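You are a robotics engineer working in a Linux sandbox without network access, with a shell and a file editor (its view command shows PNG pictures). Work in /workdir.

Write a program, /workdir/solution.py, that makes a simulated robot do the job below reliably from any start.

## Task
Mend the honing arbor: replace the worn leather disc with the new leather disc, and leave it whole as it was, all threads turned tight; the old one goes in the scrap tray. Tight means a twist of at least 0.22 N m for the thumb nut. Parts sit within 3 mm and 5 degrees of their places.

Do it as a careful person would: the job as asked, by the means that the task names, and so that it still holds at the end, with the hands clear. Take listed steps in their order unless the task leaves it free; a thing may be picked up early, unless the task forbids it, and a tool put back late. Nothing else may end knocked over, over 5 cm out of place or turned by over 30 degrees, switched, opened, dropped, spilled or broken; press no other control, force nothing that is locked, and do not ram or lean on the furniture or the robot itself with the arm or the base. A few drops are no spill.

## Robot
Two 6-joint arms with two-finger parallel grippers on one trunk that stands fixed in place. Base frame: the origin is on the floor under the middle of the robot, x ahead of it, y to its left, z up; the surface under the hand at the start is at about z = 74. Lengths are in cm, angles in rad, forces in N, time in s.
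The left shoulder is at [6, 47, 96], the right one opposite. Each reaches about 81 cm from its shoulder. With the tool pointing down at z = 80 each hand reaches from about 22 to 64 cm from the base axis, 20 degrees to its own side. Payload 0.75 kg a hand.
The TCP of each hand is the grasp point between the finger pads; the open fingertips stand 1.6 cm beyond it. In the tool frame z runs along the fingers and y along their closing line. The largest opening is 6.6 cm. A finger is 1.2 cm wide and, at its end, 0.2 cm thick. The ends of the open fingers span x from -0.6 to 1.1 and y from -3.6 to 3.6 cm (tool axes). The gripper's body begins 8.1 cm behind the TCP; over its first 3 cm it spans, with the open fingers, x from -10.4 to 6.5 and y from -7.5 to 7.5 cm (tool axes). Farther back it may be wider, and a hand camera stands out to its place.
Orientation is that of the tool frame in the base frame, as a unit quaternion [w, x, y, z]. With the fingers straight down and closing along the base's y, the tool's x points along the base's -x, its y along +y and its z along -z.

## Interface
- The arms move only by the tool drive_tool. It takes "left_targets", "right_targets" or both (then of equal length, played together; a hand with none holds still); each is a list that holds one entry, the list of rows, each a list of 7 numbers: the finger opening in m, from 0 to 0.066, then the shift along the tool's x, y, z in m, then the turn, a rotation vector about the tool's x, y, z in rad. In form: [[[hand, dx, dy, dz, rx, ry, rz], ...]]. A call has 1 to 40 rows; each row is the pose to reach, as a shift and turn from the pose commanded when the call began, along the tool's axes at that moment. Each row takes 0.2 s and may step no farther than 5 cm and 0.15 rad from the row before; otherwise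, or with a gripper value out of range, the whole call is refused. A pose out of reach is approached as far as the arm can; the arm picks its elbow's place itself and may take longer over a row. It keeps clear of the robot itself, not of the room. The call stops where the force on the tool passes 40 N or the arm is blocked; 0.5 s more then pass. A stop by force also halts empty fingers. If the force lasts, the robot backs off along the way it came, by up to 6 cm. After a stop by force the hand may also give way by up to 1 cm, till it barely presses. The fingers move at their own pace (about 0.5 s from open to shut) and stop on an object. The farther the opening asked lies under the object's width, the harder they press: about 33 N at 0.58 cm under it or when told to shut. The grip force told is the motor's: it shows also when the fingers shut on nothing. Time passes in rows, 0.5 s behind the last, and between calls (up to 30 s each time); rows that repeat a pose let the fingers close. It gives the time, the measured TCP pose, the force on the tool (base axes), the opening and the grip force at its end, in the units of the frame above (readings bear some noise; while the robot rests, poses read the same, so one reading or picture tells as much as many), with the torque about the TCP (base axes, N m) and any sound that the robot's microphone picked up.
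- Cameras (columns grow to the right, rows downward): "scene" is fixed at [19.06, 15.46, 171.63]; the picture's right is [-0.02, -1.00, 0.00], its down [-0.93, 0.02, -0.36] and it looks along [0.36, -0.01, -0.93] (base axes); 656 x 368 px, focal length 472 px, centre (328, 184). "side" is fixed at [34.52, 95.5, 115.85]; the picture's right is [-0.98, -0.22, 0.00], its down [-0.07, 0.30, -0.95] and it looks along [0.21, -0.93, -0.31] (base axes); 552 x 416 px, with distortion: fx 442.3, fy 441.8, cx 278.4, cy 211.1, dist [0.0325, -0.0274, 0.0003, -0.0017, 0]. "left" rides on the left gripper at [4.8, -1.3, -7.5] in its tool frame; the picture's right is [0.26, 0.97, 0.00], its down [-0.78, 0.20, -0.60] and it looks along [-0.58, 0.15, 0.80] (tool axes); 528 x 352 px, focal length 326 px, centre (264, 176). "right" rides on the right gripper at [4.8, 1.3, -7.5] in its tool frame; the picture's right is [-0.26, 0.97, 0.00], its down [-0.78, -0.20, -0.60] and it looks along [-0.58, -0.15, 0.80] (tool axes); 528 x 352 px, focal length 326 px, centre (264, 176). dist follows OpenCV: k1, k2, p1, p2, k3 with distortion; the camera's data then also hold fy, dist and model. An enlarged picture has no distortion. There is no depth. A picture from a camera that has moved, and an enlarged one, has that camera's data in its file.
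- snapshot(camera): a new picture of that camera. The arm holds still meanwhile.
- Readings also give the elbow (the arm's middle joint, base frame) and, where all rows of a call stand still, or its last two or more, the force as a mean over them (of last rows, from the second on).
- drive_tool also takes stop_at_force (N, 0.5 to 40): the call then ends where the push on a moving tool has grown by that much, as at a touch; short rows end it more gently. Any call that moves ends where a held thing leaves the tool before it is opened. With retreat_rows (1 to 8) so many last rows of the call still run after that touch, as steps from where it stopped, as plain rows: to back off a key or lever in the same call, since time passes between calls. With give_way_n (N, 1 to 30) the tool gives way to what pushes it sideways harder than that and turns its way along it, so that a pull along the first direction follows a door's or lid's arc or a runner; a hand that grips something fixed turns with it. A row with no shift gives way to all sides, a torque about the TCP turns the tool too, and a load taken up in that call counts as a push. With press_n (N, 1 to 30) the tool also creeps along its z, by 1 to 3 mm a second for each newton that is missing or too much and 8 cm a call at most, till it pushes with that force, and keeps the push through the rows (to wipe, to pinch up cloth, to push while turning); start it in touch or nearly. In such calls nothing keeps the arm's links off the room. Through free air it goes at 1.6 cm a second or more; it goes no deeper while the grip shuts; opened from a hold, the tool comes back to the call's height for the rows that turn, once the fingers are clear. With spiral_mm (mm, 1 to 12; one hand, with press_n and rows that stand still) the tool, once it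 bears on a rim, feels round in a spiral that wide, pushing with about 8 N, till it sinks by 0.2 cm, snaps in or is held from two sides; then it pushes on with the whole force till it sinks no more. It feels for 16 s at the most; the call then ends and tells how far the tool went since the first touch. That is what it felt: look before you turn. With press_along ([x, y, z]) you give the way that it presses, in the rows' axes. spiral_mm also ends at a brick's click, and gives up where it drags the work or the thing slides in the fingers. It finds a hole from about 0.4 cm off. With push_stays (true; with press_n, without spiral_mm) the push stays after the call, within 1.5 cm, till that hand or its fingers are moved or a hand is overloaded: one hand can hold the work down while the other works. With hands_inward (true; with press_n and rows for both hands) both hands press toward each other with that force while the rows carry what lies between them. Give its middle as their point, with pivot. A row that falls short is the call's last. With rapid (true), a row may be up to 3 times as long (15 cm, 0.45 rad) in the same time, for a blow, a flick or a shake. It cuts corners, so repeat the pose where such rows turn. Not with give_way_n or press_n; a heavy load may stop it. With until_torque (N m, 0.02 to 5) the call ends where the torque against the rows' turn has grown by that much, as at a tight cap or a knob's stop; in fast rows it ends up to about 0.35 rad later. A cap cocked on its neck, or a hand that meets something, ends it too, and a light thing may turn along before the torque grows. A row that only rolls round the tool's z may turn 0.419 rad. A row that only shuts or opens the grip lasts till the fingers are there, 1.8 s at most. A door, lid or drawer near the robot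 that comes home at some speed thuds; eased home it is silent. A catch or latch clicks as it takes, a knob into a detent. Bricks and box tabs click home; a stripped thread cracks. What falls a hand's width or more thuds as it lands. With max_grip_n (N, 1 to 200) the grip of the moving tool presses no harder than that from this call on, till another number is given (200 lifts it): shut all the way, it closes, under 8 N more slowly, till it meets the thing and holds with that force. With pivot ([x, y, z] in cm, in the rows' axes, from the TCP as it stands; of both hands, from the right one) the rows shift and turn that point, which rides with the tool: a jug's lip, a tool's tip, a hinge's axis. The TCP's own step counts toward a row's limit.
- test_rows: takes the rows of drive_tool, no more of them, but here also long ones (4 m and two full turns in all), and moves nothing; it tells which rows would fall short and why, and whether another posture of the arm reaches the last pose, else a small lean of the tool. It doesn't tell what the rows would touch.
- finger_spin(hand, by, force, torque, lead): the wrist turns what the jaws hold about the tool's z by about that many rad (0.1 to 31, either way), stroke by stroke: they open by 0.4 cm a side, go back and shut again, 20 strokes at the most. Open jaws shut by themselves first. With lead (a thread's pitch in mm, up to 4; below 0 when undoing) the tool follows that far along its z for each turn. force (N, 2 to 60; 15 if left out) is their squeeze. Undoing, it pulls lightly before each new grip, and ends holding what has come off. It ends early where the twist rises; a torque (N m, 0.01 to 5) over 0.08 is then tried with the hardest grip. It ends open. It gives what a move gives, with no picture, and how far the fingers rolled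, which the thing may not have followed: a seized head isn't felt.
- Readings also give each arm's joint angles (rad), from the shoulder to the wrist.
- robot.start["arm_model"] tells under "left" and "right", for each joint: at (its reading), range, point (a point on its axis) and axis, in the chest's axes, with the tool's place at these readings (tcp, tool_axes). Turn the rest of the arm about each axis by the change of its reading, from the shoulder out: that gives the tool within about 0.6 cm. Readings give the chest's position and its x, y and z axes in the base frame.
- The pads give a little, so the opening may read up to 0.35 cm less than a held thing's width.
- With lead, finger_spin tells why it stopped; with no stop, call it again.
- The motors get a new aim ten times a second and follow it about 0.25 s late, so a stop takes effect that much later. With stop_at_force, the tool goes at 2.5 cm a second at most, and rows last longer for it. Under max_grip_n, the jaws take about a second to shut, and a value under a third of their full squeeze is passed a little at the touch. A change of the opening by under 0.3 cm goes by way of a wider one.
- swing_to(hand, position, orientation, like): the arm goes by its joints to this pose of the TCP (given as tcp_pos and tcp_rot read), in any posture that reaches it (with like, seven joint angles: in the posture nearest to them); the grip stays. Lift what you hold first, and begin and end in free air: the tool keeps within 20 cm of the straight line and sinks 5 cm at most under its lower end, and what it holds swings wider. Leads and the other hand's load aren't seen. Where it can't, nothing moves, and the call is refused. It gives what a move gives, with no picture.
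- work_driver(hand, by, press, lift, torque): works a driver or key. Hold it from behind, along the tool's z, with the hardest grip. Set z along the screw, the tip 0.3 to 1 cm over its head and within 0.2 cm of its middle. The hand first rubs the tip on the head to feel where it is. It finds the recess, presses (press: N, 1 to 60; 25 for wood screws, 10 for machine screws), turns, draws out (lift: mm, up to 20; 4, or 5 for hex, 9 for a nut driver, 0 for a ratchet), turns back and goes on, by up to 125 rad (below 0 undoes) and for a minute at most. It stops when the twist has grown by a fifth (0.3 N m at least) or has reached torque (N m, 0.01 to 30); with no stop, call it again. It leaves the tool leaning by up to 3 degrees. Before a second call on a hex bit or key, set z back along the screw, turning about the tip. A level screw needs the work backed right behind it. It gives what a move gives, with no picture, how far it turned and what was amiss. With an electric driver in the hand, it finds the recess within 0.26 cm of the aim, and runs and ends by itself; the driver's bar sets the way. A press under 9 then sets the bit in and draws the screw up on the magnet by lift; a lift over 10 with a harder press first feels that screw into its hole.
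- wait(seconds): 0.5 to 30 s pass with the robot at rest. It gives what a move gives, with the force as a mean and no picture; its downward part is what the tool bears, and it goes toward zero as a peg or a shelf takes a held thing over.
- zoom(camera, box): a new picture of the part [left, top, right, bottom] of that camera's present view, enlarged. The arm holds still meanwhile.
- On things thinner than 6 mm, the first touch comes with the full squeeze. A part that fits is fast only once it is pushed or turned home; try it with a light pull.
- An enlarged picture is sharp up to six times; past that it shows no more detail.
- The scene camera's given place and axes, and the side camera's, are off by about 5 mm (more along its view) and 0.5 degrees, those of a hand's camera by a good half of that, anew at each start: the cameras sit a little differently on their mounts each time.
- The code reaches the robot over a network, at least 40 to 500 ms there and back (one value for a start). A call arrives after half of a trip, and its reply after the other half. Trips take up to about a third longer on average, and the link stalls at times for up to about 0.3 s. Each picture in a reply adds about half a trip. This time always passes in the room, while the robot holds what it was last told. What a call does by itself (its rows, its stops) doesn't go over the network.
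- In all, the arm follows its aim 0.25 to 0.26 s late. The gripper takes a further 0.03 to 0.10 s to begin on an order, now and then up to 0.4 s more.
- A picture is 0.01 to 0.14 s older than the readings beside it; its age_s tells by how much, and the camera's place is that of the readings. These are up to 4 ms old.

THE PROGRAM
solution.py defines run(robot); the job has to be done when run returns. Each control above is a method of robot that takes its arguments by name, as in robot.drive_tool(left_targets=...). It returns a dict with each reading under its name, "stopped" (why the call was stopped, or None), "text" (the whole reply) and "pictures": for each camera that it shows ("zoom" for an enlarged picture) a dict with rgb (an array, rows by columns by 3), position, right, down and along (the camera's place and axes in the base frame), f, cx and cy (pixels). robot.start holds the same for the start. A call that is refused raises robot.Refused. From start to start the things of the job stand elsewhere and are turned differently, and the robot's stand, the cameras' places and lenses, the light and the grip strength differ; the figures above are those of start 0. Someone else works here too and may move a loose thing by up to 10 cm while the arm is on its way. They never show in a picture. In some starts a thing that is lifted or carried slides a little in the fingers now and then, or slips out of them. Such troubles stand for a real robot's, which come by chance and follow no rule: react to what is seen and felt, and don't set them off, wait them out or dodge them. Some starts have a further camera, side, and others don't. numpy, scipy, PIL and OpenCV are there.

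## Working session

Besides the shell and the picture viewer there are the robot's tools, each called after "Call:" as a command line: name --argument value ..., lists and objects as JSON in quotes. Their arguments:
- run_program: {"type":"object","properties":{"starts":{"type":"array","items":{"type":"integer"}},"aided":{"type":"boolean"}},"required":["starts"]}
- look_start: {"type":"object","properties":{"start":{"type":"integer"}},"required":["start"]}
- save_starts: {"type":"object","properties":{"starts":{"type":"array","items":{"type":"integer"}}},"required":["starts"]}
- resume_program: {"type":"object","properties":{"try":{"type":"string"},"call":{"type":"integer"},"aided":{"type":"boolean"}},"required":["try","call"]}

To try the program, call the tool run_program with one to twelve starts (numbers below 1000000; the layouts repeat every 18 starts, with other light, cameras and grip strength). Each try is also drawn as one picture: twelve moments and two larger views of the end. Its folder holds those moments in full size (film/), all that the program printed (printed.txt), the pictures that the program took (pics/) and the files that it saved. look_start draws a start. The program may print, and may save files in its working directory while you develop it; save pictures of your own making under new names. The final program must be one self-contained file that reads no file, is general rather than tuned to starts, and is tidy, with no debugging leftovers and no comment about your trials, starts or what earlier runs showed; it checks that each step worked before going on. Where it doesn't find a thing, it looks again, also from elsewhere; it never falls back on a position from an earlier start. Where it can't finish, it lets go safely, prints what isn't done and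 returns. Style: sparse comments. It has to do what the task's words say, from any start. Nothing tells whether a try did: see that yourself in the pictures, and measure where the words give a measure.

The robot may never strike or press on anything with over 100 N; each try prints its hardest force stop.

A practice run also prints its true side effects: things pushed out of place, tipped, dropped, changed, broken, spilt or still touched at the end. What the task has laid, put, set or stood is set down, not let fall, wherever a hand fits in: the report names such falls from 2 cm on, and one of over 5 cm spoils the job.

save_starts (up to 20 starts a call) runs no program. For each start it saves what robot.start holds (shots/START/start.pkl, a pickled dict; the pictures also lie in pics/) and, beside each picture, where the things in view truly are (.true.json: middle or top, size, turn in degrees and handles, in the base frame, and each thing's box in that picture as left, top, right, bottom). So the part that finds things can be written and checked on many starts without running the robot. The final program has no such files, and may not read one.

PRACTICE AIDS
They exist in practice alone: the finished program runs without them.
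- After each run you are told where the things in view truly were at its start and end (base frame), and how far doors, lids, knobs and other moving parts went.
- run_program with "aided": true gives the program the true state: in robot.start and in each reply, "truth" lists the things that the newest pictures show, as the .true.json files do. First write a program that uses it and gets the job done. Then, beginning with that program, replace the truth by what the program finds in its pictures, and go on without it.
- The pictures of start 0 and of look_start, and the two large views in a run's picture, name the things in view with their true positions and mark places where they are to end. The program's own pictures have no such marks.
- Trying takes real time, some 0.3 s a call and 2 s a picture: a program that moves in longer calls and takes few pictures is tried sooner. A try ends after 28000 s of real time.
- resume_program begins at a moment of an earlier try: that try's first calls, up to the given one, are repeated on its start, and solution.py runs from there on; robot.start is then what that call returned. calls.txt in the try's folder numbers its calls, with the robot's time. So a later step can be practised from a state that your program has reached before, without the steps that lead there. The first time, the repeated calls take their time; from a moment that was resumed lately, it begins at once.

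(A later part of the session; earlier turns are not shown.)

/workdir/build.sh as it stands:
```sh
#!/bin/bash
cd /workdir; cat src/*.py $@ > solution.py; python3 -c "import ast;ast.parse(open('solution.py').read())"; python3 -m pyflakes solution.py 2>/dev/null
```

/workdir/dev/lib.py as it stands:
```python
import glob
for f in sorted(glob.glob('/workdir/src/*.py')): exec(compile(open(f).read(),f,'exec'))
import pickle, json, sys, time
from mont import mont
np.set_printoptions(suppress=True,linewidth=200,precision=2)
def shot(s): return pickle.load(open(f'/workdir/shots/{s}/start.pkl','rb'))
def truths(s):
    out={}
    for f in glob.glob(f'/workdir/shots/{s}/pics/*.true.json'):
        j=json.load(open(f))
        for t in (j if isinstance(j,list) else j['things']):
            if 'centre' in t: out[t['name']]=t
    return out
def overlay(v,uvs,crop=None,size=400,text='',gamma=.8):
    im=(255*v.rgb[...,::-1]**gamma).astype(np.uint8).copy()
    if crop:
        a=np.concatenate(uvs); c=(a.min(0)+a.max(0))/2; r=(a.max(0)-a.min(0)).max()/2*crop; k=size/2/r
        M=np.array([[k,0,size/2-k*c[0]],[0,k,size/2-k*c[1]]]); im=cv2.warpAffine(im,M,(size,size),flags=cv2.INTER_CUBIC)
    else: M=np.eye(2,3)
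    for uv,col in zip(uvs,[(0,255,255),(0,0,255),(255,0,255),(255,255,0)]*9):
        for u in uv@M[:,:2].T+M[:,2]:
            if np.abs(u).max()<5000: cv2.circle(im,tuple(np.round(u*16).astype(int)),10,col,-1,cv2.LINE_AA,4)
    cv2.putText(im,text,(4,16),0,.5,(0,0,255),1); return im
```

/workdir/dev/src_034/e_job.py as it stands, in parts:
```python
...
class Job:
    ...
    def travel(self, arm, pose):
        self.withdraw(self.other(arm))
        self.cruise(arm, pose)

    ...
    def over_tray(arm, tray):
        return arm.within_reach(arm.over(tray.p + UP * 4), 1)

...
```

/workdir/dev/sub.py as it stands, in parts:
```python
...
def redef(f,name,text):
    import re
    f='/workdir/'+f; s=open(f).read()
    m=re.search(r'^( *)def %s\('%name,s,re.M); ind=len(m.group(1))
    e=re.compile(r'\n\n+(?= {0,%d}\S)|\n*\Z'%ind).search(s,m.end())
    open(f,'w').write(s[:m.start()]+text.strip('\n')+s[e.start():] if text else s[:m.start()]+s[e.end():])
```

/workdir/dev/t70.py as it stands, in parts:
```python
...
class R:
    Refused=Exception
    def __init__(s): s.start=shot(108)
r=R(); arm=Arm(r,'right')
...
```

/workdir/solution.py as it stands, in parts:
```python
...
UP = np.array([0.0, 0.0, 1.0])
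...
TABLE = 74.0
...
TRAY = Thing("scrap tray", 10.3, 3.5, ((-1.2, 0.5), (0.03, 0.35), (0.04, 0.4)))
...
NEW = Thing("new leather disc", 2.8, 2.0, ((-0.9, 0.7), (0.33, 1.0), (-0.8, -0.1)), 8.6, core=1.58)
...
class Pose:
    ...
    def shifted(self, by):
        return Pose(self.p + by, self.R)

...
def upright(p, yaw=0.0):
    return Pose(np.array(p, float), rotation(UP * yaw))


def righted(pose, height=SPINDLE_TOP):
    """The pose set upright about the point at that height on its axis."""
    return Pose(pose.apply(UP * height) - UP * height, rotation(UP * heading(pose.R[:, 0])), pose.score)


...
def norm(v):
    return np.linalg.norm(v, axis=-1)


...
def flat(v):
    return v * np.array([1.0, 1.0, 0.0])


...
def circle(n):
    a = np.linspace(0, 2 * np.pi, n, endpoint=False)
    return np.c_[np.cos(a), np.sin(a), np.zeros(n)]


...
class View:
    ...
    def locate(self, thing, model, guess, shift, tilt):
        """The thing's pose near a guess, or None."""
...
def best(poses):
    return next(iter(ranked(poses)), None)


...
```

```bash
cd /workdir/dev; ls ../shots | tr '\n' ' '; sed -i 's/shot(108)/shot(0)/' t70.py; python3 t70.py
```

```text
0 1 10 1017 11 12 13 14 15 16 17 2 200 201 202 203 204 205 206 207 208 209 210 211 212 213 214 215 216 217 218 219 220 221 222 223 224 225 226 227 228 229 230 231 232 233 234 235 236 237 238 239 240 241 242 243 244 245 246 247 248 249 250 251 252 253 254 255 256 257 258 259 3 300 301 302 303 304 305 306 307 308 309 310 311 312 313 314 315 316 317 318 320 321 322 323 324 325 326 327 328 329 330 331 332 333 334 335 336 337 338 339 340 341 342 343 344 345 346 347 348 349 350 351 352 353 354 355 356 357 358 359 360 361 362 363 364 365 366 367 368 369 370 371 372 373 374 375 376 377 378 379 4 5 6 7 8 9 (4, 2, 10.5) 0.51-0.60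 0.49-0.61 0.32-0.48 0.46-0.53 0.48-0.58
(4, 6, 10.5) 0.45-0.56 0.45-0.59 0.30-0.40 0.37-0.44 0.42-0.56
(4, 9, 10.5) 0.31-0.39 0.30-0.40 0.22-0.28 0.26-0.35 0.29-0.38
(0, 2, 10.5) 0.26-0.32 0.24-0.33 0.22-0.32 0.23-0.32 0.23-0.31
(0, 6, 10.5) 0.15-0.20 0.14-0.23 0.15-0.19 0.14-0.17 0.14-0.22
(2, 8, 14) 0.22-0.32 0.23-0.33 0.20-0.27 0.18-0.24 0.21-0.29
(4, 10, 14) 0.35-0.40 0.35-0.42 0.20-0.36 0.22-0.35 0.33-0.38
(8, 2, 10.5) 0.41-0.62 0.40-0.55 0.36-0.47 0.38-0.61 0.40-0.56
(12, 0, 10.5) 0.54-0.59 0.46-0.60 0.37-0.45 0.45-0.54 0.54-0.58
(14, 0, 10.5) 0.63-0.68 0.57-0.68 0.48-0.50 0.52-0.61 0.61-0.67
(16, 0, 12) 0.63-0.74 0.63-0.75 0.42-0.48 0.55-0.62 0.60-0.71
(16, 2, 12) 0.82-0.85 0.81-0.85 0.53-0.63 0.68-0.74 0.79-0.82
(16, 4, 12) 0.69-0.76 0.70-0.76 0.54-0.60 0.64-0.66 0.69-0.75
(14, 4, 10.5) 0.60-0.68 0.64-0.69 0.50-0.58 0.57-0.63 0.64-0.69
(4, -6, 10.5) 0.11-0.19 0.10-0.19 0.06-0.14 0.07-0.16 0.08-0.19
(0, -6, 10.5) 0.05-0.11 0.05-0.07 0.07-0.13 0.05-0.09 0.04-0.08
(-3, 0, 10.5) 0.17-0.25 0.16-0.25 0.20-0.29 0.19-0.28 0.20-0.28
```

```bash
cd /workdir/dev; sed -i 's/^cands=.*/cands=[(x,y,-6.5,h) for x,y,h in [(4,2,10.5),(5,2,10.5),(6,2,10.5),(5,3,10.5),(6,4,10.5),(15,2,10.5),(16,2,10.5),(18,2,10.5),(18,3,10.5),(20,2,10.5),(20,3,10.5),(18,2,12),(20,2,12),(20,3,12)]]/' t70.py; python3 t70.py; cat sub.py; ls *.py | tr '\n' ' '
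```

```text
(4, 2, 10.5) 0.51-0.60 0.49-0.61 0.32-0.48 0.46-0.53 0.48-0.58
(5, 2, 10.5) 0.51-0.69 0.51-0.67 0.37-0.46 0.47-0.56 0.50-0.60
(6, 2, 10.5) 0.47-0.69 0.50-0.70 0.38-0.58 0.42-0.62 0.44-0.66
(5, 3, 10.5) 0.53-0.69 0.51-0.70 0.34-0.43 0.49-0.58 0.51-0.62
(6, 4, 10.5) 0.55-0.69 0.53-0.68 0.38-0.53 0.46-0.60 0.49-0.67
(15, 2, 10.5) 0.77-0.82 0.79-0.84 0.58-0.65 0.69-0.77 0.77-0.83
(16, 2, 10.5) 0.87-0.93 0.87-0.93 0.64-0.73 0.76-0.80 0.85-0.91
(18, 2, 10.5) 0.89-0.98 0.88-0.98 0.76-0.81 0.85-0.96 0.95-1.00
(18, 3, 10.5) 0.85-1.00 0.86-1.00 0.76-0.86 0.86-0.99 0.94-1.00
(20, 2, 10.5) 0.76-0.84 0.78-0.84 0.84-0.90 0.96-1.00 0.99-1.00
(20, 3, 10.5) 0.75-0.82 0.78-0.82 0.86-0.92 0.97-1.00 1.00-1.00
(18, 2, 12) 0.90-0.98 0.91-1.00 0.65-0.72 0.79-0.84 0.88-1.00
(20, 2, 12) 0.96-1.00 0.96-1.00 0.73-0.79 0.83-0.96 0.97-1.00
(20, 3, 12) 0.96-1.00 0.95-1.00 0.73-0.84 0.86-1.00 0.97-1.00
def sub(f,*pairs):
    f='/workdir/'+f; s=open(f).read()
    for a,b in zip(pairs[::2],pairs[1::2]):
        assert a in s,(f,a); s=s.replace(a,b)
    open(f,'w').write(s)
def redef(f,name,text):
    import re
    f='/workdir/'+f; s=open(f).read()
    m=re.search(r'^( *)def %s\('%name,s,re.M); ind=len(m.group(1))
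    e=re.compile(r'\n\n+(?= {0,%d}\S)|\n*\Z'%ind).search(s,m.end())
    open(f,'w').write(s[:m.start()]+text.strip('\n')+s[e.start():] if text else s[:m.start()]+s[e.end():])
calls.py devlib.py dips.py e1.py e2.py e3.py e30.py e31.py e32.py e33.py e34.py e35.py e36.py e37.py e4.py e40.py e41.py e42.py e43.py e44.py e45.py e46.py e47.py e48.py e49.py e5.py e50.py e51.py e52.py e53.py e54.py e55.py e56.py e57.py e58.py e59.py e60.py e61.py e62.py errs.py ev.py hand.py kin.py lib.py lint.py looks.py mkx.py mont.py mv.py ov.py pp.py raw.py replay.py seats.py show.py slips.py st.py sub.py t1.py t10.py t11.py t12.py t13.py t14.py t15.py t2.py t20.py t21.py t22.py t23.py t24.py t25.py t26.py t3.py t30.py t31.py t32.py t33.py t34.py t35.py t36.py t37.py t38.py t39.py t4.py t40.py t41.py t42.py t43.py t44.py t45.py t5.py t57.py t58.py t59.py t6.py t60.py t61.py t62.py t63.py t64.py t65.py t66.py t7.py t70.py t71.py t8.py t9.py v0.py v1.py wrap.py x1.py x2.py x3.py y1.py y2.py 
```

```bash
cd /workdir/dev; cat > e63.py <<'E'
from sub import *
redef('src/e_job.py','tray_from_above','''
    def tray_from_above(self, arm, guess):
        """From close by or, if the held disc hides too much of the tray there, from farther back."""
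        offsets = np.vstack([np.zeros(3), circle(6) * 2.5, circle(12) * 5])
        for back in (4.5, 4.5, 18.5, 18.5):
            guess = Pose(flat(guess.p) + UP * TABLE, guess.R)
            pose = self.over_tray(arm, guess) @ upright([back, -2 * arm.side, -6.5])
            self.travel(arm, Pose(flat(pose.p) + UP * (TABLE + 10.5), pose.R))
            view, play = arm.view(), [1.5, 1.5, 0.035 * back]
            seen = best(view.locate(TRAY, tray_model, guess.shifted(by), play, 0.015) for by in offsets)
            if seen:
                moved, guess = norm(flat(seen.p - guess.p)), righted(seen, TRAY.height)
                if moved < 1 and guess.score > 0.7:
                    return guess
''')
E
python3 e63.py
cat > z1.py <<'E'

def _steps(self):
    def swap():
        global WORN
        self.arm_ = self.arm
        WORN = NEW
    return [("find", self.survey, ()), ("swap", swap, ()), ("scrap", self.scrap, ())]
Job.steps = _steps
E
cd ..; ./build.sh dev/wrap.py dev/z1.py; sed -i 's/for back in (4.5, 4.5, 18.5, 18.5)/for back in (18.5, 18.5, 18.5, 4.5)/' solution.py; grep -n "for back in" solution.py
```

```text
1445:        for back in (18.5, 18.5, 18.5, 4.5):
```

Call:
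run_program --starts '[2018,137,217,246,335,366]' --aided true

```text
start 2018: the program ran to its end; ended at 106 s after 57 calls; force stops 0; side effects: none; picture: runs/036_start2018/film.png
truly, at the start (base frame, cm): arbor foot middle [44.7, 21.6, 81.5], turned -89.0 degrees; reeded disc middle [44.7, 21.6, 80.1], turned -89.0 degrees; brass spacer middle [44.7, 21.6, 81.8], turned -89.0 degrees; leather disc middle [59.1, 15.9, 75.0], turned 6.0 degrees; felt disc middle [44.7, 21.6, 85.5], turned -89.0 degrees; flange middle [44.7, 21.6, 86.9], turned -89.0 degrees; thumb nut middle [44.7, 21.6, 88.4], turned -89.0 degrees; worn leather disc middle [44.7, 21.6, 83.6], turned -89.0 degrees; scrap tray top [55.1, -3.4, 74.4], turned -121.0 degrees; scrap tray middle [55.1, -3.4, 75.7], turned -121.0 degrees
truly, at the end (base frame, cm): arbor foot middle [44.7, 21.6, 81.5], turned -89.0 degrees; reeded disc middle [44.7, 21.6, 80.1], turned -89.0 degrees; brass spacer middle [44.7, 21.6, 81.8], turned -89.0 degrees; leather disc middle [54.6, -3.0, 75.4], turned 27.0 degrees; felt disc middle [44.7, 21.6, 85.5], turned -89.0 degrees; flange middle [44.7, 21.6, 86.9], turned -89.0 degrees; thumb nut middle [44.7, 21.6, 88.4], turned -89.0 degrees; worn leather disc middle [44.7, 21.6, 83.6], turned -89.0 degrees; scrap tray top [55.1, -3.4, 74.4], turned -121.0 degrees; disc board middle [59.9, 42.0, 74.4], turned -84.0 degrees; orange t-shirt middle [54.1, 67.7, 78.3], its own corners (two of the hem, then the upper outer ends) [[55.0, 58.3, 74.4], [52.4, 68.7, 74.2], [66.9, 59.7, 75.1], [47.5, 61.2, 74.1]], the middle of its top edge [57.4, 78.7, 74.4], 12% lying open
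[35] Trouble: the left arm stopped in row 22 (left hand): the held thing left the tool; the commanded pose is now t
real 135 cpu 9 sim 105.6

start 137: the program ran to its end; ended at 102 s after 55 calls; force stops 0; side effects: none; picture: runs/036_start137/film.png
truly, at the start (base frame, cm): arbor foot middle [57.1, 18.8, 81.5], turned -53.0 degrees; reeded disc middle [57.1, 18.8, 80.1], turned -53.0 degrees; brass spacer middle [57.1, 18.8, 81.8], turned -53.0 degrees; leather disc middle [42.2, 48.6, 75.9], turned 64.0 degrees; felt disc middle [57.1, 18.8, 85.5], turned -53.0 degrees; flange middle [57.1, 18.8, 86.9], turned -53.0 degrees; thumb nut middle [57.1, 18.8, 88.4], turned -53.0 degrees; worn leather disc middle [57.1, 18.8, 83.6], turned -53.0 degrees; scrap tray top [49.2, -2.5, 74.4], turned -92.0 degrees; scrap tray middle [49.2, -2.5, 75.7], turned -92.0 degrees; disc board middle [51.4, 46.6, 74.4], turned -90.0 degrees
truly, at the end (base frame, cm): arbor foot middle [57.1, 18.8, 81.5], turned -53.0 degrees; reeded disc middle [57.1, 18.8, 80.1], turned -53.0 degrees; brass spacer middle [57.1, 18.8, 81.8], turned -53.0 degrees; leather disc middle [49.7, -2.6, 75.4], turned -15.0 degrees; felt disc middle [57.1, 18.8, 85.5], turned -53.0 degrees; flange middle [57.1, 18.8, 86.9], turned -53.0 degrees; thumb nut middle [57.1, 18.8, 88.4], turned -53.0 degrees; worn leather disc middle [57.1, 18.8, 83.6], turned -53.0 degrees; scrap tray top [49.2, -2.5, 74.4], turned -92.0 degrees; disc board middle [51.4, 46.6, 74.4], turned -90.0 degrees
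real 130 cpu 10 sim 102.1

start 217: the program ran to its end; ended at 92 s after 53 calls; force stops 0; side effects: none; picture: runs/036_start217/film.png
truly, at the start (base frame, cm): arbor foot middle [43.4, 12.3, 81.5], turned -61.0 degrees; reeded disc middle [43.4, 12.3, 80.1], turned -61.0 degrees; brass spacer middle [43.4, 12.3, 81.8], turned -61.0 degrees; leather disc middle [54.0, 40.4, 75.9], turned -34.0 degrees; felt disc middle [43.4, 12.3, 85.5], turned -61.0 degrees; flange middle [43.4, 12.3, 86.9], turned -61.0 degrees; thumb nut middle [43.4, 12.3, 88.4], turned -61.0 degrees; worn leather disc middle [43.4, 12.3, 83.6], turned -61.0 degrees; scrap tray top [49.9, -13.3, 74.4], turned -95.0 degrees; disc board middle [53.3, 38.5, 74.4], turned -87.0 degrees; scrap tray middle [49.9, -13.3, 75.7], turned -95.0 degrees
truly, at the end (base frame, cm): arbor foot middle [43.4, 12.3, 81.5], turned -61.0 degrees; reeded disc middle [43.4, 12.3, 80.1], turned -61.0 degrees; brass spacer middle [43.4, 12.3, 81.8], turned -61.0 degrees; leather disc middle [49.9, -13.2, 75.4], turned -137.0 degrees; felt disc middle [43.4, 12.3, 85.5], turned -61.0 degrees; flange middle [43.4, 12.3, 86.9], turned -61.0 degrees; thumb nut middle [43.4, 12.3, 88.4], turned -61.0 degrees; worn leather disc middle [43.4, 12.3, 83.6], turned -61.0 degrees; scrap tray top [49.9, -13.3, 74.4], turned -95.0 degrees; disc board middle [53.3, 38.5, 74.4], turned -87.0 degrees; orange t-shirt middle [49.1, 62.7, 78.3], its own corners (two of the hem, then the upper outer ends) [[50.0, 53.3, 74.4], [47.4, 63.7, 74.2], [61.9, 54.7, 75.1], [42.5, 56.2, 74.1]], the middle of its top edge [52.4, 73.7, 74.4], 12% lying open; scrap tray middle [49.9, -13.3, 75.7], turned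 -95.0 degrees
real 127 cpu 10 sim 92.3

start 246: the program ran to its end; ended at 94 s after 52 calls; force stops 0; side effects: none; picture: runs/036_start246/film.png
truly, at the start (base frame, cm): arbor foot middle [42.2, 6.4, 81.5], turned -150.0 degrees; reeded disc middle [42.2, 6.4, 80.1], turned -150.0 degrees; brass spacer middle [42.2, 6.4, 81.8], turned -150.0 degrees; leather disc middle [42.1, 36.4, 75.9], turned 44.0 degrees; felt disc middle [42.2, 6.4, 85.5], turned -150.0 degrees; flange middle [42.2, 6.4, 86.9], turned -150.0 degrees; thumb nut middle [42.2, 6.4, 88.4], turned -150.0 degrees; worn leather disc middle [42.2, 6.4, 83.6], turned -150.0 degrees; scrap tray top [50.2, -16.1, 74.4], turned -83.0 degrees; scrap tray middle [50.2, -16.1, 75.7], turned -83.0 degrees; disc board middle [51.9, 31.6, 74.4], turned -96.0 degrees
truly, at the end (base frame, cm): arbor foot middle [42.2, 6.4, 81.5], turned -150.0 degrees; reeded disc middle [42.2, 6.4, 80.1], turned -150.0 degrees; brass spacer middle [42.2, 6.4, 81.8], turned -150.0 degrees; leather disc middle [50.6, -17.1, 75.4], turned -89.0 degrees; felt disc middle [42.2, 6.4, 85.5], turned -150.0 degrees; flange middle [42.2, 6.4, 86.9], turned -150.0 degrees; thumb nut middle [42.2, 6.4, 88.4], turned -150.0 degrees; worn leather disc middle [42.2, 6.4, 83.6], turned -150.0 degrees; scrap tray top [50.2, -16.1, 74.4], turned -83.0 degrees; orange t-shirt middle [49.1, 57.7, 78.3], its own corners (two of the hem, then the upper outer ends) [[50.0, 48.3, 74.4], [47.4, 58.7, 74.2], [61.9, 49.7, 75.1], [42.5, 51.2, 74.1]], the middle of its top edge [52.4, 68.7, 74.4], 12% lying open; disc board middle [51.9, 31.6, 74.4], turned -96.0 degrees; scrap tray middle [50.2, -16.1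, 75.7], turned -83.0 degrees
real 126 cpu 9 sim 93.5

start 335: the program ran to its end; ended at 103 s after 56 calls; force stops 0; side effects: none; picture: runs/036_start335/film.png
truly, at the start (base frame, cm): arbor foot middle [57.1, 18.8, 81.5], turned -53.0 degrees; reeded disc middle [57.1, 18.8, 80.1], turned -53.0 degrees; brass spacer middle [57.1, 18.8, 81.8], turned -53.0 degrees; leather disc middle [42.2, 48.6, 75.9], turned 64.0 degrees; felt disc middle [57.1, 18.8, 85.5], turned -53.0 degrees; flange middle [57.1, 18.8, 86.9], turned -53.0 degrees; thumb nut middle [57.1, 18.8, 88.4], turned -53.0 degrees; worn leather disc middle [57.1, 18.8, 83.6], turned -53.0 degrees; scrap tray top [49.2, -2.5, 74.4], turned -92.0 degrees; scrap tray middle [49.2, -2.5, 75.7], turned -92.0 degrees; disc board middle [51.4, 46.6, 74.4], turned -90.0 degrees
truly, at the end (base frame, cm): arbor foot middle [57.1, 18.8, 81.5], turned -53.0 degrees; reeded disc middle [57.1, 18.8, 80.1], turned -53.0 degrees; brass spacer middle [57.1, 18.8, 81.8], turned -53.0 degrees; leather disc middle [49.8, -2.3, 75.4], turned 14.0 degrees; felt disc middle [57.1, 18.8, 85.5], turned -53.0 degrees; flange middle [57.1, 18.8, 86.9], turned -53.0 degrees; thumb nut middle [57.1, 18.8, 88.4], turned -53.0 degrees; worn leather disc middle [57.1, 18.8, 83.6], turned -53.0 degrees; disc board middle [51.4, 46.6, 74.4], turned -90.0 degrees
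real 124 cpu 9 sim 102.6

start 366: the program ran to its end; ended at 62 s after 38 calls; force stops 0; side effects: none; picture: runs/036_start366/film.png
truly, at the start (base frame, cm): arbor foot middle [47.7, 21.0, 81.5], turned -74.0 degrees; reeded disc middle [47.7, 21.0, 80.1], turned -74.0 degrees; brass spacer middle [47.7, 21.0, 81.8], turned -74.0 degrees; leather disc middle [47.4, 49.2, 75.9], turned -141.0 degrees; felt disc middle [47.7, 21.0, 85.5], turned -74.0 degrees; flange middle [47.7, 21.0, 86.9], turned -74.0 degrees; thumb nut middle [47.7, 21.0, 88.4], turned -74.0 degrees; worn leather disc middle [47.7, 21.0, 83.6], turned -74.0 degrees; scrap tray top [49.8, -2.4, 74.4], turned -109.0 degrees; scrap tray middle [49.8, -2.4, 75.7], turned -109.0 degrees; disc board middle [51.8, 45.9, 74.4], turned -112.0 degrees
truly, at the end (base frame, cm): arbor foot middle [47.7, 21.0, 81.5], turned -74.0 degrees; reeded disc middle [47.7, 21.0, 80.1], turned -74.0 degrees; brass spacer middle [47.7, 21.0, 81.8], turned -74.0 degrees; leather disc middle [50.9, -1.5, 75.4], turned -98.0 degrees; felt disc middle [47.7, 21.0, 85.5], turned -74.0 degrees; flange middle [47.7, 21.0, 86.9], turned -74.0 degrees; thumb nut middle [47.7, 21.0, 88.4], turned -74.0 degrees; worn leather disc middle [47.7, 21.0, 83.6], turned -74.0 degrees; scrap tray top [49.8, -2.4, 74.4], turned -109.0 degrees; disc board middle [51.8, 45.9, 74.4], turned -112.0 degrees
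real 82 cpu 7 sim 62.2
```

```bash
cd /workdir; ./build.sh dev/wrap.py; grep -n "for back in" solution.py; for s in 2018 137 217 246 335 366; do grep "locate scrap" runs/036_start$s/notes.txt | grep -v None | awk '{k=$1; for(i=1;i<=NF;i++) if($i=="s" && $(i+1)>m[k]) m[k]=$(i+1)} END{for(k in m) printf "%s %s  ",k,m[k]; print ""}'; done; cat dev/slips.py; cat dev/st.py
```

```text
1445:        for back in (4.5, 4.5, 18.5, 18.5):
[55 0.93  [48 0.98  
[53 0.90  [44 0.90  [46 0.89  
[44 0.91  [51 0.89  [42 0.88  
[50 0.87  [41 0.90  [43 0.88  
[54 0.89  [45 0.88  [47 0.87  
[36 0.91  [27 0.83  [29 0.88  
import pickle,glob,sys,numpy as np,re
np.set_printoptions(suppress=True,precision=1)
for run in sorted(glob.glob('/workdir/runs/0*')):
    if run.split('/')[-1][:3]<sys.argv[1]: continue
    try: L=open(run+'/notes.txt').read().split('\n')
    except: continue
    ev=[i for i,l in enumerate(L) if 'STOP' in l and 'held thing' in l or 'PRINT' in l and 'has left' in l]
    if not ev: continue
    s,log=pickle.load(open(run+'/log.pkl','rb'))
    for i in ev:
        n=int(L[i][1:].split()[0]); ctx=[l.split('== ')[1] for l in L[:i] if '== ' in l and 'withdraw' not in l]
        step=[c for c in ctx if c.split()[0] in('take_off','put_on','tighten','scrap')][-1]
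        name=' '.join(step.split()[1:]).replace('new ','') or ('thumb nut' if step=='tighten' else 'worn leather disc')
        h='right' if 'right' in L[i] else 'left'
        r=[x[2] for x in log[:n] if h+'_tcp_pos' in x[2]]
        T=[t for x in log[n:n+14] for t in x[2].get('truth',[]) if t['name']==name and 'centre' in t]
        print(run.split('/')[-1],n,step[:16],'/',ctx[-1][:10],np.array(r[-2][h+'_tcp_pos']),'->',np.array(r[-1][h+'_tcp_pos']),'lands',T and (T[-1]['centre'],T[-1]['tilt']))
import glob,sys,re
for f in sorted(sum((glob.glob(f'/workdir/runs/{a}*/notes.txt') for a in sys.argv[1:]),[])):
    out=[];cur=None
    for l in open(f):
        m=re.search(r'== (put_on (\w+)|tighten|scrap)',l)
        if m:
            cur=[m.group(2) or m.group(1),0,0,'']
            if m.group(2): out.append(cur)
        if cur and '] dip' in l: cur[1]+=1
        if cur and '] wiggle' in l: cur[2]+=1
    tw=re.findall(r'twist (\S+)',open(f).read())
    print(f.split('/')[3],*[f"{c[0][:4]} d{c[1]}"+(f" w{c[2]}" if c[2] else '') for c in out],'twist '+(tw[-1] if tw else ''),sep=' | ')
```

Call:
run_program --starts '[2022,2023,2024,2025,2026,2027,2028,2029,2030,2031,2032,2033]'

```text
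start 2022: the program ran to its end; ended at 568 s after 253 calls; force stops 0; side effects: none; picture: runs/037_start2022/film.png
truly, at the start (base frame, cm): arbor foot middle [47.7, 21.0, 81.5], turned -74.0 degrees; reeded disc middle [47.7, 21.0, 80.1], turned -74.0 degrees; brass spacer middle [47.7, 21.0, 81.8], turned -74.0 degrees; leather disc middle [47.4, 49.2, 75.9], turned -141.0 degrees; felt disc middle [47.7, 21.0, 85.5], turned -74.0 degrees; flange middle [47.7, 21.0, 86.9], turned -74.0 degrees; thumb nut middle [47.7, 21.0, 88.4], turned -74.0 degrees; worn leather disc middle [47.7, 21.0, 83.6], turned -74.0 degrees; scrap tray top [49.8, -2.4, 74.4], turned -109.0 degrees; scrap tray middle [49.8, -2.4, 75.7], turned -109.0 degrees; disc board middle [51.8, 45.9, 74.4], turned -112.0 degrees
truly, at the end (base frame, cm): arbor foot middle [47.4, 20.9, 81.5], turned -77.0 degrees; reeded disc middle [47.4, 20.8, 80.1], turned -77.0 degrees; brass spacer middle [47.4, 20.9, 81.8], turned -77.0 degrees; leather disc middle [47.4, 20.8, 83.6], turned -146.0 degrees; felt disc middle [47.4, 20.8, 85.5], turned -78.0 degrees; flange middle [47.4, 20.9, 86.9], turned -81.0 degrees; thumb nut middle [47.4, 20.9, 88.4], turned 92.0 degrees; worn leather disc middle [49.5, -2.2, 75.4], turned -117.0 degrees; scrap tray top [49.8, -2.4, 74.4], turned -109.0 degrees; disc board middle [51.8, 45.9, 74.4], turned -112.0 degrees
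real 962 cpu 19 sim 567.7

start 2023: the program ran to its end; ended at 655 s after 293 calls; force stops 0; side effects: none; picture: runs/037_start2023/film.png
truly, at the start (base frame, cm): arbor foot middle [42.7, 10.9, 81.5], turned -88.0 degrees; reeded disc middle [42.7, 10.9, 80.1], turned -88.0 degrees; brass spacer middle [42.7, 10.9, 81.8], turned -88.0 degrees; leather disc middle [62.4, 15.7, 75.0], turned 108.0 degrees; felt disc middle [42.7, 10.9, 85.5], turned -88.0 degrees; flange middle [42.7, 10.9, 86.9], turned -88.0 degrees; thumb nut middle [42.7, 10.9, 88.4], turned -88.0 degrees; worn leather disc middle [42.7, 10.9, 83.6], turned -88.0 degrees; scrap tray top [49.1, -13.6, 74.4], turned -88.0 degrees; scrap tray middle [49.1, -13.6, 75.7], turned -88.0 degrees; disc board middle [54.5, 38.6, 74.4], turned -74.0 degrees
truly, at the end (base frame, cm): arbor foot middle [42.6, 10.8, 81.5], turned -89.0 degrees; reeded disc middle [42.6, 10.8, 80.1], turned -89.0 degrees; brass spacer middle [42.6, 10.8, 81.8], turned -89.0 degrees; leather disc middle [42.6, 10.8, 83.6], turned -124.0 degrees; felt disc middle [42.6, 10.8, 85.5], turned -90.0 degrees; flange middle [42.6, 10.8, 86.9], turned -91.0 degrees; thumb nut middle [42.6, 10.8, 88.4], turned 58.0 degrees; worn leather disc middle [49.3, -14.0, 75.4], turned 177.0 degrees; scrap tray top [49.1, -13.6, 74.4], turned -88.0 degrees; disc board middle [54.5, 38.6, 74.4], turned -74.0 degrees; orange t-shirt middle [49.1, 62.7, 78.3], its own corners (two of the hem, then the upper outer ends) [[50.0, 53.3, 74.4], [47.4, 63.7, 74.2], [61.9, 54.7, 75.1], [42.5, 56.2, 74.1]], the middle of its top edge [52.4, 73.7, 74.4], 12% lying open; scrap tray middle [49.1, -13.6, 75.7], turned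 -88.0 degrees
[66] Trouble: the left arm stopped in row 8 (left hand): the held thing left the tool; the commanded pose is now th
real 1066 cpu 23 sim 655.0

start 2024: the program ran to its end; ended at 524 s after 258 calls; force stops 0; side effects: none; picture: runs/037_start2024/film.png
truly, at the start (base frame, cm): arbor foot middle [44.0, 14.7, 81.5], turned -91.0 degrees; reeded disc middle [44.0, 14.7, 80.1], turned -91.0 degrees; brass spacer middle [44.0, 14.7, 81.8], turned -91.0 degrees; leather disc middle [40.7, 31.6, 75.8], turned 48.0 degrees; felt disc middle [44.0, 14.7, 85.5], turned -91.0 degrees; flange middle [44.0, 14.7, 86.9], turned -91.0 degrees; thumb nut middle [44.0, 14.7, 88.4], turned -91.0 degrees; worn leather disc middle [44.0, 14.7, 83.6], turned -91.0 degrees; scrap tray top [50.9, -12.1, 74.4], turned -87.0 degrees; disc board middle [52.3, 36.2, 74.4], turned -89.0 degrees; scrap tray middle [50.9, -12.1, 75.7], turned -87.0 degrees
truly, at the end (base frame, cm): arbor foot middle [43.6, 14.7, 81.5], turned -94.0 degrees; reeded disc middle [43.6, 14.7, 80.1], turned -94.0 degrees; brass spacer middle [43.6, 14.7, 81.8], turned -94.0 degrees; leather disc middle [43.6, 14.6, 83.6], turned 27.0 degrees; felt disc middle [43.6, 14.6, 85.5], turned -90.0 degrees; flange middle [43.6, 14.6, 86.9], turned -92.0 degrees; thumb nut middle [43.6, 14.7, 88.4], turned -21.0 degrees; worn leather disc middle [50.8, -11.9, 75.4], turned -132.0 degrees; scrap tray top [50.9, -12.1, 74.4], turned -87.0 degrees; disc board middle [52.3, 36.2, 74.4], turned -89.0 degrees; orange t-shirt middle [49.1, 62.7, 78.3], its own corners (two of the hem, then the upper outer ends) [[50.0, 53.3, 74.4], [47.4, 63.7, 74.2], [61.9, 54.7,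 75.1], [42.5, 56.2, 74.1]], the middle of its top edge [52.4, 73.7, 74.4], 12% lying open; scrap tray middle [50.9, -12.1, 75.7], turned -87.0 degrees
real 923 cpu 20 sim 523.9

start 2025: the program ran to its end; ended at 566 s after 281 calls; force stops 0; side effects: none; picture: runs/037_start2025/film.png
truly, at the start (base frame, cm): arbor foot middle [47.4, 4.5, 81.5], turned -60.0 degrees; reeded disc middle [47.4, 4.5, 80.1], turned -60.0 degrees; brass spacer middle [47.4, 4.5, 81.8], turned -60.0 degrees; leather disc middle [47.5, 35.6, 75.9], turned 117.0 degrees; felt disc middle [47.4, 4.5, 85.5], turned -60.0 degrees; flange middle [47.4, 4.5, 86.9], turned -60.0 degrees; thumb nut middle [47.4, 4.5, 88.4], turned -60.0 degrees; worn leather disc middle [47.4, 4.5, 83.6], turned -60.0 degrees; scrap tray top [54.4, -18.7, 74.4], turned -83.0 degrees; scrap tray middle [54.4, -18.7, 75.7], turned -83.0 degrees
truly, at the end (base frame, cm): arbor foot middle [47.4, 4.7, 81.5], turned -59.0 degrees; reeded disc middle [47.4, 4.7, 80.1], turned -59.0 degrees; brass spacer middle [47.4, 4.7, 81.8], turned -59.0 degrees; leather disc middle [47.4, 4.7, 83.6], turned 87.0 degrees; felt disc middle [47.3, 4.7, 85.5], turned -61.0 degrees; flange middle [47.4, 4.7, 86.9], turned -95.0 degrees; thumb nut middle [47.4, 4.7, 88.4], turned 69.0 degrees; worn leather disc middle [54.6, -18.4, 75.4], turned -107.0 degrees; scrap tray top [54.4, -18.7, 74.4], turned -83.0 degrees; orange t-shirt middle [54.1, 57.7, 78.3], its own corners (two of the hem, then the upper outer ends) [[55.0, 48.3, 74.4], [52.4, 58.7, 74.2], [66.9, 49.7, 75.1], [47.5, 51.2, 74.1]], the middle of its top edge [57.4, 68.7, 74.4], 12% lying open; disc board middle [56.5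, 31.0, 74.4], turned -90.0 degrees; scrap tray middle [54.4, -18.7, 75.7], turned -83.0 degrees
real 989 cpu 22 sim 565.8

start 2026: the program ran to its end; ended at 643 s after 284 calls; force stops 0; side effects: none; picture: runs/037_start2026/film.png
truly, at the start (base frame, cm): arbor foot middle [46.8, 7.4, 81.5], turned -43.0 degrees; reeded disc middle [46.8, 7.4, 80.1], turned -43.0 degrees; brass spacer middle [46.8, 7.4, 81.8], turned -43.0 degrees; leather disc middle [51.5, 22.8, 75.0], turned -102.0 degrees; felt disc middle [46.8, 7.4, 85.5], turned -43.0 degrees; flange middle [46.8, 7.4, 86.9], turned -43.0 degrees; thumb nut middle [46.8, 7.4, 88.4], turned -43.0 degrees; worn leather disc middle [46.8, 7.4, 83.6], turned -43.0 degrees; scrap tray top [55.5, -13.5, 74.4], turned -95.0 degrees; scrap tray middle [55.5, -13.5, 75.7], turned -95.0 degrees
truly, at the end (base frame, cm): arbor foot middle [46.8, 7.3, 81.5], turned -44.0 degrees; reeded disc middle [46.8, 7.3, 80.1], turned -44.0 degrees; brass spacer middle [46.8, 7.3, 81.8], turned -44.0 degrees; leather disc middle [46.8, 7.3, 83.6], turned -90.0 degrees; felt disc middle [46.8, 7.3, 85.5], turned -3.0 degrees; flange middle [46.8, 7.4, 86.9], turned -45.0 degrees; thumb nut middle [46.8, 7.3, 88.4], turned 89.0 degrees; worn leather disc middle [55.4, -13.7, 75.4], turned -88.0 degrees; scrap tray top [55.5, -13.5, 74.4], turned -95.0 degrees; disc board middle [56.7, 37.2, 74.4], turned -80.0 degrees; orange t-shirt middle [54.1, 62.7, 78.3], its own corners (two of the hem, then the upper outer ends) [[55.0, 53.3, 74.4], [52.4, 63.7, 74.2], [66.9, 54.7, 75.1], [47.5, 56.2, 74.1]], the middle of its top edge [57.4, 73.7, 74.4], 12% lying open
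real 1082 cpu 19 sim 642.6

start 2027: the program ran to its end; ended at 652 s after 280 calls; force stops 0; side effects: none; picture: runs/037_start2027/film.png
truly, at the start (base frame, cm): arbor foot middle [57.1, 18.8, 81.5], turned -53.0 degrees; reeded disc middle [57.1, 18.8, 80.1], turned -53.0 degrees; brass spacer middle [57.1, 18.8, 81.8], turned -53.0 degrees; leather disc middle [42.2, 48.6, 75.9], turned 64.0 degrees; felt disc middle [57.1, 18.8, 85.5], turned -53.0 degrees; flange middle [57.1, 18.8, 86.9], turned -53.0 degrees; thumb nut middle [57.1, 18.8, 88.4], turned -53.0 degrees; worn leather disc middle [57.1, 18.8, 83.6], turned -53.0 degrees; scrap tray top [49.2, -2.5, 74.4], turned -92.0 degrees; scrap tray middle [49.2, -2.5, 75.7], turned -92.0 degrees; disc board middle [51.4, 46.6, 74.4], turned -90.0 degrees
truly, at the end (base frame, cm): arbor foot middle [57.0, 19.1, 81.5], turned -50.0 degrees; reeded disc middle [57.0, 19.1, 80.1], turned -50.0 degrees; brass spacer middle [57.0, 19.2, 81.8], turned -50.0 degrees; leather disc middle [57.0, 19.1, 83.6], turned 40.0 degrees; felt disc middle [57.0, 19.1, 85.5], turned -49.0 degrees; flange middle [57.0, 19.1, 86.9], turned -49.0 degrees; thumb nut middle [57.0, 19.1, 88.4], turned -93.0 degrees; worn leather disc middle [49.0, -2.4, 75.4], turned -97.0 degrees; scrap tray top [49.2, -2.5, 74.4], turned -92.0 degrees; disc board middle [51.4, 46.6, 74.4], turned -90.0 degrees
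real 1066 cpu 19 sim 652.2

start 2028: the program ran to its end; ended at 526 s after 274 calls; force stops 0; side effects: none; picture: runs/037_start2028/film.png
truly, at the start (base frame, cm): arbor foot middle [42.2, 6.4, 81.5], turned -150.0 degrees; reeded disc middle [42.2, 6.4, 80.1], turned -150.0 degrees; brass spacer middle [42.2, 6.4, 81.8], turned -150.0 degrees; leather disc middle [42.1, 36.4, 75.9], turned 44.0 degrees; felt disc middle [42.2, 6.4, 85.5], turned -150.0 degrees; flange middle [42.2, 6.4, 86.9], turned -150.0 degrees; thumb nut middle [42.2, 6.4, 88.4], turned -150.0 degrees; worn leather disc middle [42.2, 6.4, 83.6], turned -150.0 degrees; scrap tray top [50.2, -16.1, 74.4], turned -83.0 degrees; disc board middle [51.9, 31.6, 74.4], turned -96.0 degrees; scrap tray middle [50.2, -16.1, 75.7], turned -83.0 degrees
truly, at the end (base frame, cm): arbor foot middle [42.1, 6.3, 81.5], turned -151.0 degrees; reeded disc middle [42.1, 6.3, 80.1], turned -151.0 degrees; brass spacer middle [42.1, 6.3, 81.8], turned -151.0 degrees; leather disc middle [42.1, 6.3, 83.6], turned 10.0 degrees; felt disc middle [42.1, 6.3, 85.5], turned -149.0 degrees; flange middle [42.1, 6.3, 86.9], turned -151.0 degrees; thumb nut middle [42.1, 6.3, 88.4], turned -18.0 degrees; worn leather disc middle [50.5, -15.9, 75.4], turned 141.0 degrees; scrap tray top [50.2, -16.1, 74.4], turned -83.0 degrees; orange t-shirt middle [49.1, 57.7, 78.3], its own corners (two of the hem, then the upper outer ends) [[50.0, 48.3, 74.4], [47.4, 58.7, 74.2], [61.9, 49.7, 75.1], [42.5, 51.2, 74.1]], the middle of its top edge [52.4, 68.7, 74.4], 12% lying open; disc board middle [51.9, 31.6, 74.4], turned -96.0 degrees; scrap tray middle [50.2, -16.1, 75.7], turned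 -83.0 degrees
real 937 cpu 21 sim 526.1

start 2029: the program ran to its end; ended at 555 s after 302 calls; force stops 0; side effects: none; picture: runs/037_start2029/film.png
truly, at the start (base frame, cm): arbor foot middle [43.8, 6.6, 81.5], turned -47.0 degrees; reeded disc middle [43.8, 6.6, 80.1], turned -47.0 degrees; brass spacer middle [43.8, 6.6, 81.8], turned -47.0 degrees; leather disc middle [40.6, 39.7, 75.8], turned -46.0 degrees; felt disc middle [43.8, 6.6, 85.5], turned -47.0 degrees; flange middle [43.8, 6.6, 86.9], turned -47.0 degrees; thumb nut middle [43.8, 6.6, 88.4], turned -47.0 degrees; worn leather disc middle [43.8, 6.6, 83.6], turned -47.0 degrees; scrap tray top [49.0, -14.0, 74.4], turned -90.0 degrees; scrap tray middle [49.0, -14.0, 75.7], turned -90.0 degrees; disc board middle [52.2, 40.7, 74.4], turned -90.0 degrees
truly, at the end (base frame, cm): arbor foot middle [43.3, 6.6, 81.5], turned -54.0 degrees; reeded disc middle [43.3, 6.6, 80.1], turned -54.0 degrees; brass spacer middle [43.3, 6.6, 81.8], turned -54.0 degrees; leather disc middle [43.3, 6.6, 83.6], turned -2.0 degrees; felt disc middle [43.3, 6.6, 85.5], turned -53.0 degrees; flange middle [43.3, 6.6, 86.9], turned -54.0 degrees; thumb nut middle [43.3, 6.6, 88.4], turned 80.0 degrees; worn leather disc middle [49.0, -14.0, 75.4], turned -142.0 degrees; scrap tray top [49.0, -14.0, 74.4], turned -90.0 degrees; disc board middle [52.2, 40.7, 74.4], turned -90.0 degrees; orange t-shirt middle [49.1, 62.7, 78.3], its own corners (two of the hem, then the upper outer ends) [[50.0, 53.3, 74.4], [47.4, 63.7, 74.2], [61.9, 54.7, 75.1], [42.5, 56.2, 74.1]], the middle of its top edge [52.4, 73.7, 74.4], 12% lying open; scrap tray middle [49.0, -14.0, 75.7], turned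 -90.0 degrees
real 997 cpu 20 sim 554.6

start 2030: the program ran to its end; ended at 631 s after 279 calls; force stops 0; side effects: none; picture: runs/037_start2030/film.png
truly, at the start (base frame, cm): arbor foot middle [51.4, 11.5, 81.5], turned -126.0 degrees; reeded disc middle [51.4, 11.5, 80.1], turned -126.0 degrees; brass spacer middle [51.4, 11.5, 81.8], turned -126.0 degrees; leather disc middle [44.5, 32.8, 75.9], turned 21.0 degrees; felt disc middle [51.4, 11.5, 85.5], turned -126.0 degrees; flange middle [51.4, 11.5, 86.9], turned -126.0 degrees; thumb nut middle [51.4, 11.5, 88.4], turned -126.0 degrees; worn leather disc middle [51.4, 11.5, 83.6], turned -126.0 degrees; scrap tray top [50.8, -13.1, 74.4], turned -101.0 degrees; scrap tray middle [50.8, -13.1, 75.7], turned -101.0 degrees
truly, at the end (base frame, cm): arbor foot middle [51.3, 11.5, 81.5], turned -126.0 degrees; reeded disc middle [51.3, 11.5, 80.1], turned -126.0 degrees; brass spacer middle [51.3, 11.5, 81.8], turned -126.0 degrees; leather disc middle [51.3, 11.6, 83.6], turned 5.0 degrees; felt disc middle [51.3, 11.6, 85.5], turned -146.0 degrees; flange middle [51.3, 11.6, 86.9], turned -125.0 degrees; thumb nut middle [51.3, 11.5, 88.4], turned -37.0 degrees; worn leather disc middle [50.6, -13.4, 75.4], turned 156.0 degrees; scrap tray top [50.8, -13.1, 74.4], turned -101.0 degrees; disc board middle [52.3, 35.6, 74.4], turned -96.0 degrees; orange t-shirt middle [49.1, 62.7, 78.3], its own corners (two of the hem, then the upper outer ends) [[50.0, 53.3, 74.4], [47.4, 63.7, 74.2], [61.9, 54.7, 75.1], [42.5, 56.2, 74.1]], the middle of its top edge [52.4, 73.7, 74.4], 12% lying open; scrap tray middle [50.8, -13.1, 75.7], turned -101.0 degrees
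real 1089 cpu 20 sim 630.9

start 2031: the program ran to its end; ended at 597 s after 273 calls; force stops 0; side effects: none; picture: runs/037_start2031/film.png
truly, at the start (base frame, cm): arbor foot middle [49.7, 11.8, 81.5], turned -79.0 degrees; reeded disc middle [49.7, 11.8, 80.1], turned -79.0 degrees; brass spacer middle [49.7, 11.8, 81.8], turned -79.0 degrees; leather disc middle [48.2, 32.0, 75.7], turned -101.0 degrees; felt disc middle [49.7, 11.8, 85.5], turned -79.0 degrees; flange middle [49.7, 11.8, 86.9], turned -79.0 degrees; thumb nut middle [49.7, 11.8, 88.4], turned -79.0 degrees; worn leather disc middle [49.7, 11.8, 83.6], turned -79.0 degrees; scrap tray top [54.6, -8.2, 74.4], turned -96.0 degrees; scrap tray middle [54.6, -8.2, 75.7], turned -96.0 degrees
truly, at the end (base frame, cm): arbor foot middle [49.4, 11.7, 81.5], turned -81.0 degrees; reeded disc middle [49.4, 11.7, 80.1], turned -82.0 degrees; brass spacer middle [49.4, 11.7, 81.8], turned -82.0 degrees; leather disc middle [49.4, 11.7, 83.6], turned -119.0 degrees; felt disc middle [49.4, 11.7, 85.5], turned -82.0 degrees; flange middle [49.5, 11.6, 86.9], turned -83.0 degrees; thumb nut middle [49.4, 11.7, 88.4], turned -75.0 degrees; worn leather disc middle [54.6, -8.2, 75.4], turned -123.0 degrees; scrap tray top [54.6, -8.2, 74.4], turned -96.0 degrees; disc board middle [58.6, 43.4, 74.4], turned -86.0 degrees; orange t-shirt middle [54.1, 67.7, 78.3], its own corners (two of the hem, then the upper outer ends) [[55.0, 58.3, 74.4], [52.4, 68.7, 74.2], [66.9, 59.7, 75.1], [47.5, 61.2, 74.1]], the middle of its top edge [57.4, 78.7, 74.4], 12% lying open
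real 1137 cpu 19 sim 596.8

start 2032: the program ran to its end; ended at 579 s after 286 calls; force stops 0; side effects: none; picture: runs/037_start2032/film.png
truly, at the start (base frame, cm): arbor foot middle [44.5, 7.2, 81.5], turned -61.0 degrees; reeded disc middle [44.5, 7.2, 80.1], turned -61.0 degrees; brass spacer middle [44.5, 7.2, 81.8], turned -61.0 degrees; leather disc middle [41.3, 35.6, 75.8], turned -160.0 degrees; felt disc middle [44.5, 7.2, 85.5], turned -61.0 degrees; flange middle [44.5, 7.2, 86.9], turned -61.0 degrees; thumb nut middle [44.5, 7.2, 88.4], turned -61.0 degrees; worn leather disc middle [44.5, 7.2, 83.6], turned -61.0 degrees; scrap tray top [50.9, -13.6, 74.4], turned -90.0 degrees; scrap tray middle [50.9, -13.6, 75.7], turned -90.0 degrees
truly, at the end (base frame, cm): arbor foot middle [44.6, 7.6, 81.5], turned -58.0 degrees; reeded disc middle [44.6, 7.6, 80.1], turned -58.0 degrees; brass spacer middle [44.6, 7.6, 81.8], turned -58.0 degrees; leather disc middle [44.6, 7.6, 83.6], turned 123.0 degrees; felt disc middle [44.6, 7.6, 85.5], turned -58.0 degrees; flange middle [44.6, 7.6, 86.9], turned -58.0 degrees; thumb nut middle [44.6, 7.6, 88.4], turned 94.0 degrees; worn leather disc middle [51.2, -13.4, 75.4], turned -158.0 degrees; scrap tray top [50.9, -13.6, 74.4], turned -90.0 degrees; disc board middle [52.3, 39.2, 74.4], turned -85.0 degrees; orange t-shirt middle [49.1, 62.7, 78.3], its own corners (two of the hem, then the upper outer ends) [[50.0, 53.3, 74.4], [47.4, 63.7, 74.2], [61.9, 54.7, 75.1], [42.5, 56.2, 74.1]], the middle of its top edge [52.4, 73.7, 74.4], 12% lying open; scrap tray middle [50.9, -13.6, 75.7], turned -90.0 degrees
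real 994 cpu 23 sim 579.1

start 2033: the program ran to its end; ended at 621 s after 337 calls; force stops 1, the hardest at 42 N; side effects: none; picture: runs/037_start2033/film.png
truly, at the start (base frame, cm): arbor foot middle [48.2, 9.1, 81.5], turned -120.0 degrees; reeded disc middle [48.2, 9.1, 80.1], turned -120.0 degrees; brass spacer middle [48.2, 9.1, 81.8], turned -120.0 degrees; leather disc middle [60.5, 28.6, 75.9], turned 77.0 degrees; felt disc middle [48.2, 9.1, 85.5], turned -120.0 degrees; flange middle [48.2, 9.1, 86.9], turned -120.0 degrees; thumb nut middle [48.2, 9.1, 88.4], turned -120.0 degrees; worn leather disc middle [48.2, 9.1, 83.6], turned -120.0 degrees; scrap tray top [55.5, -13.9, 74.4], turned -80.0 degrees; scrap tray middle [55.5, -13.9, 75.7], turned -80.0 degrees; disc board middle [56.5, 37.9, 74.4], turned -90.0 degrees
truly, at the end (base frame, cm): arbor foot middle [48.2, 9.1, 81.5], turned -120.0 degrees; reeded disc middle [48.2, 9.1, 80.1], turned -121.0 degrees; brass spacer middle [48.2, 9.2, 81.8], turned -121.0 degrees; leather disc middle [48.2, 9.1, 83.6], turned 142.0 degrees; felt disc middle [48.2, 9.1, 85.5], turned -119.0 degrees; flange middle [48.2, 9.1, 86.9], turned -120.0 degrees; thumb nut middle [48.2, 9.1, 88.4], turned 12.0 degrees; worn leather disc middle [55.4, -13.2, 75.4], turned 166.0 degrees; scrap tray top [55.5, -13.9, 74.4], turned -80.0 degrees; disc board middle [56.5, 37.9, 74.4], turned -90.0 degrees; orange t-shirt middle [54.1, 62.7, 78.3], its own corners (two of the hem, then the upper outer ends) [[55.0, 53.3, 74.4], [52.4, 63.7, 74.2], [66.9, 54.7, 75.1], [47.5, 56.2, 74.1]], the middle of its top edge [57.4, 73.7, 74.4], 12% lying open
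[80] Trouble: the left arm stopped in row 11 (left hand): the force on the tool passed its limit at 42 N (the readi
[113] Trouble: the left arm stopped in row 8 (left hand): the held thing left the tool; the commanded pose is now th
[132] Trouble: the left arm stopped in row 8 (left hand): the held thing left the tool; the commanded pose is now th
real 1090 cpu 25 sim 621.4
```

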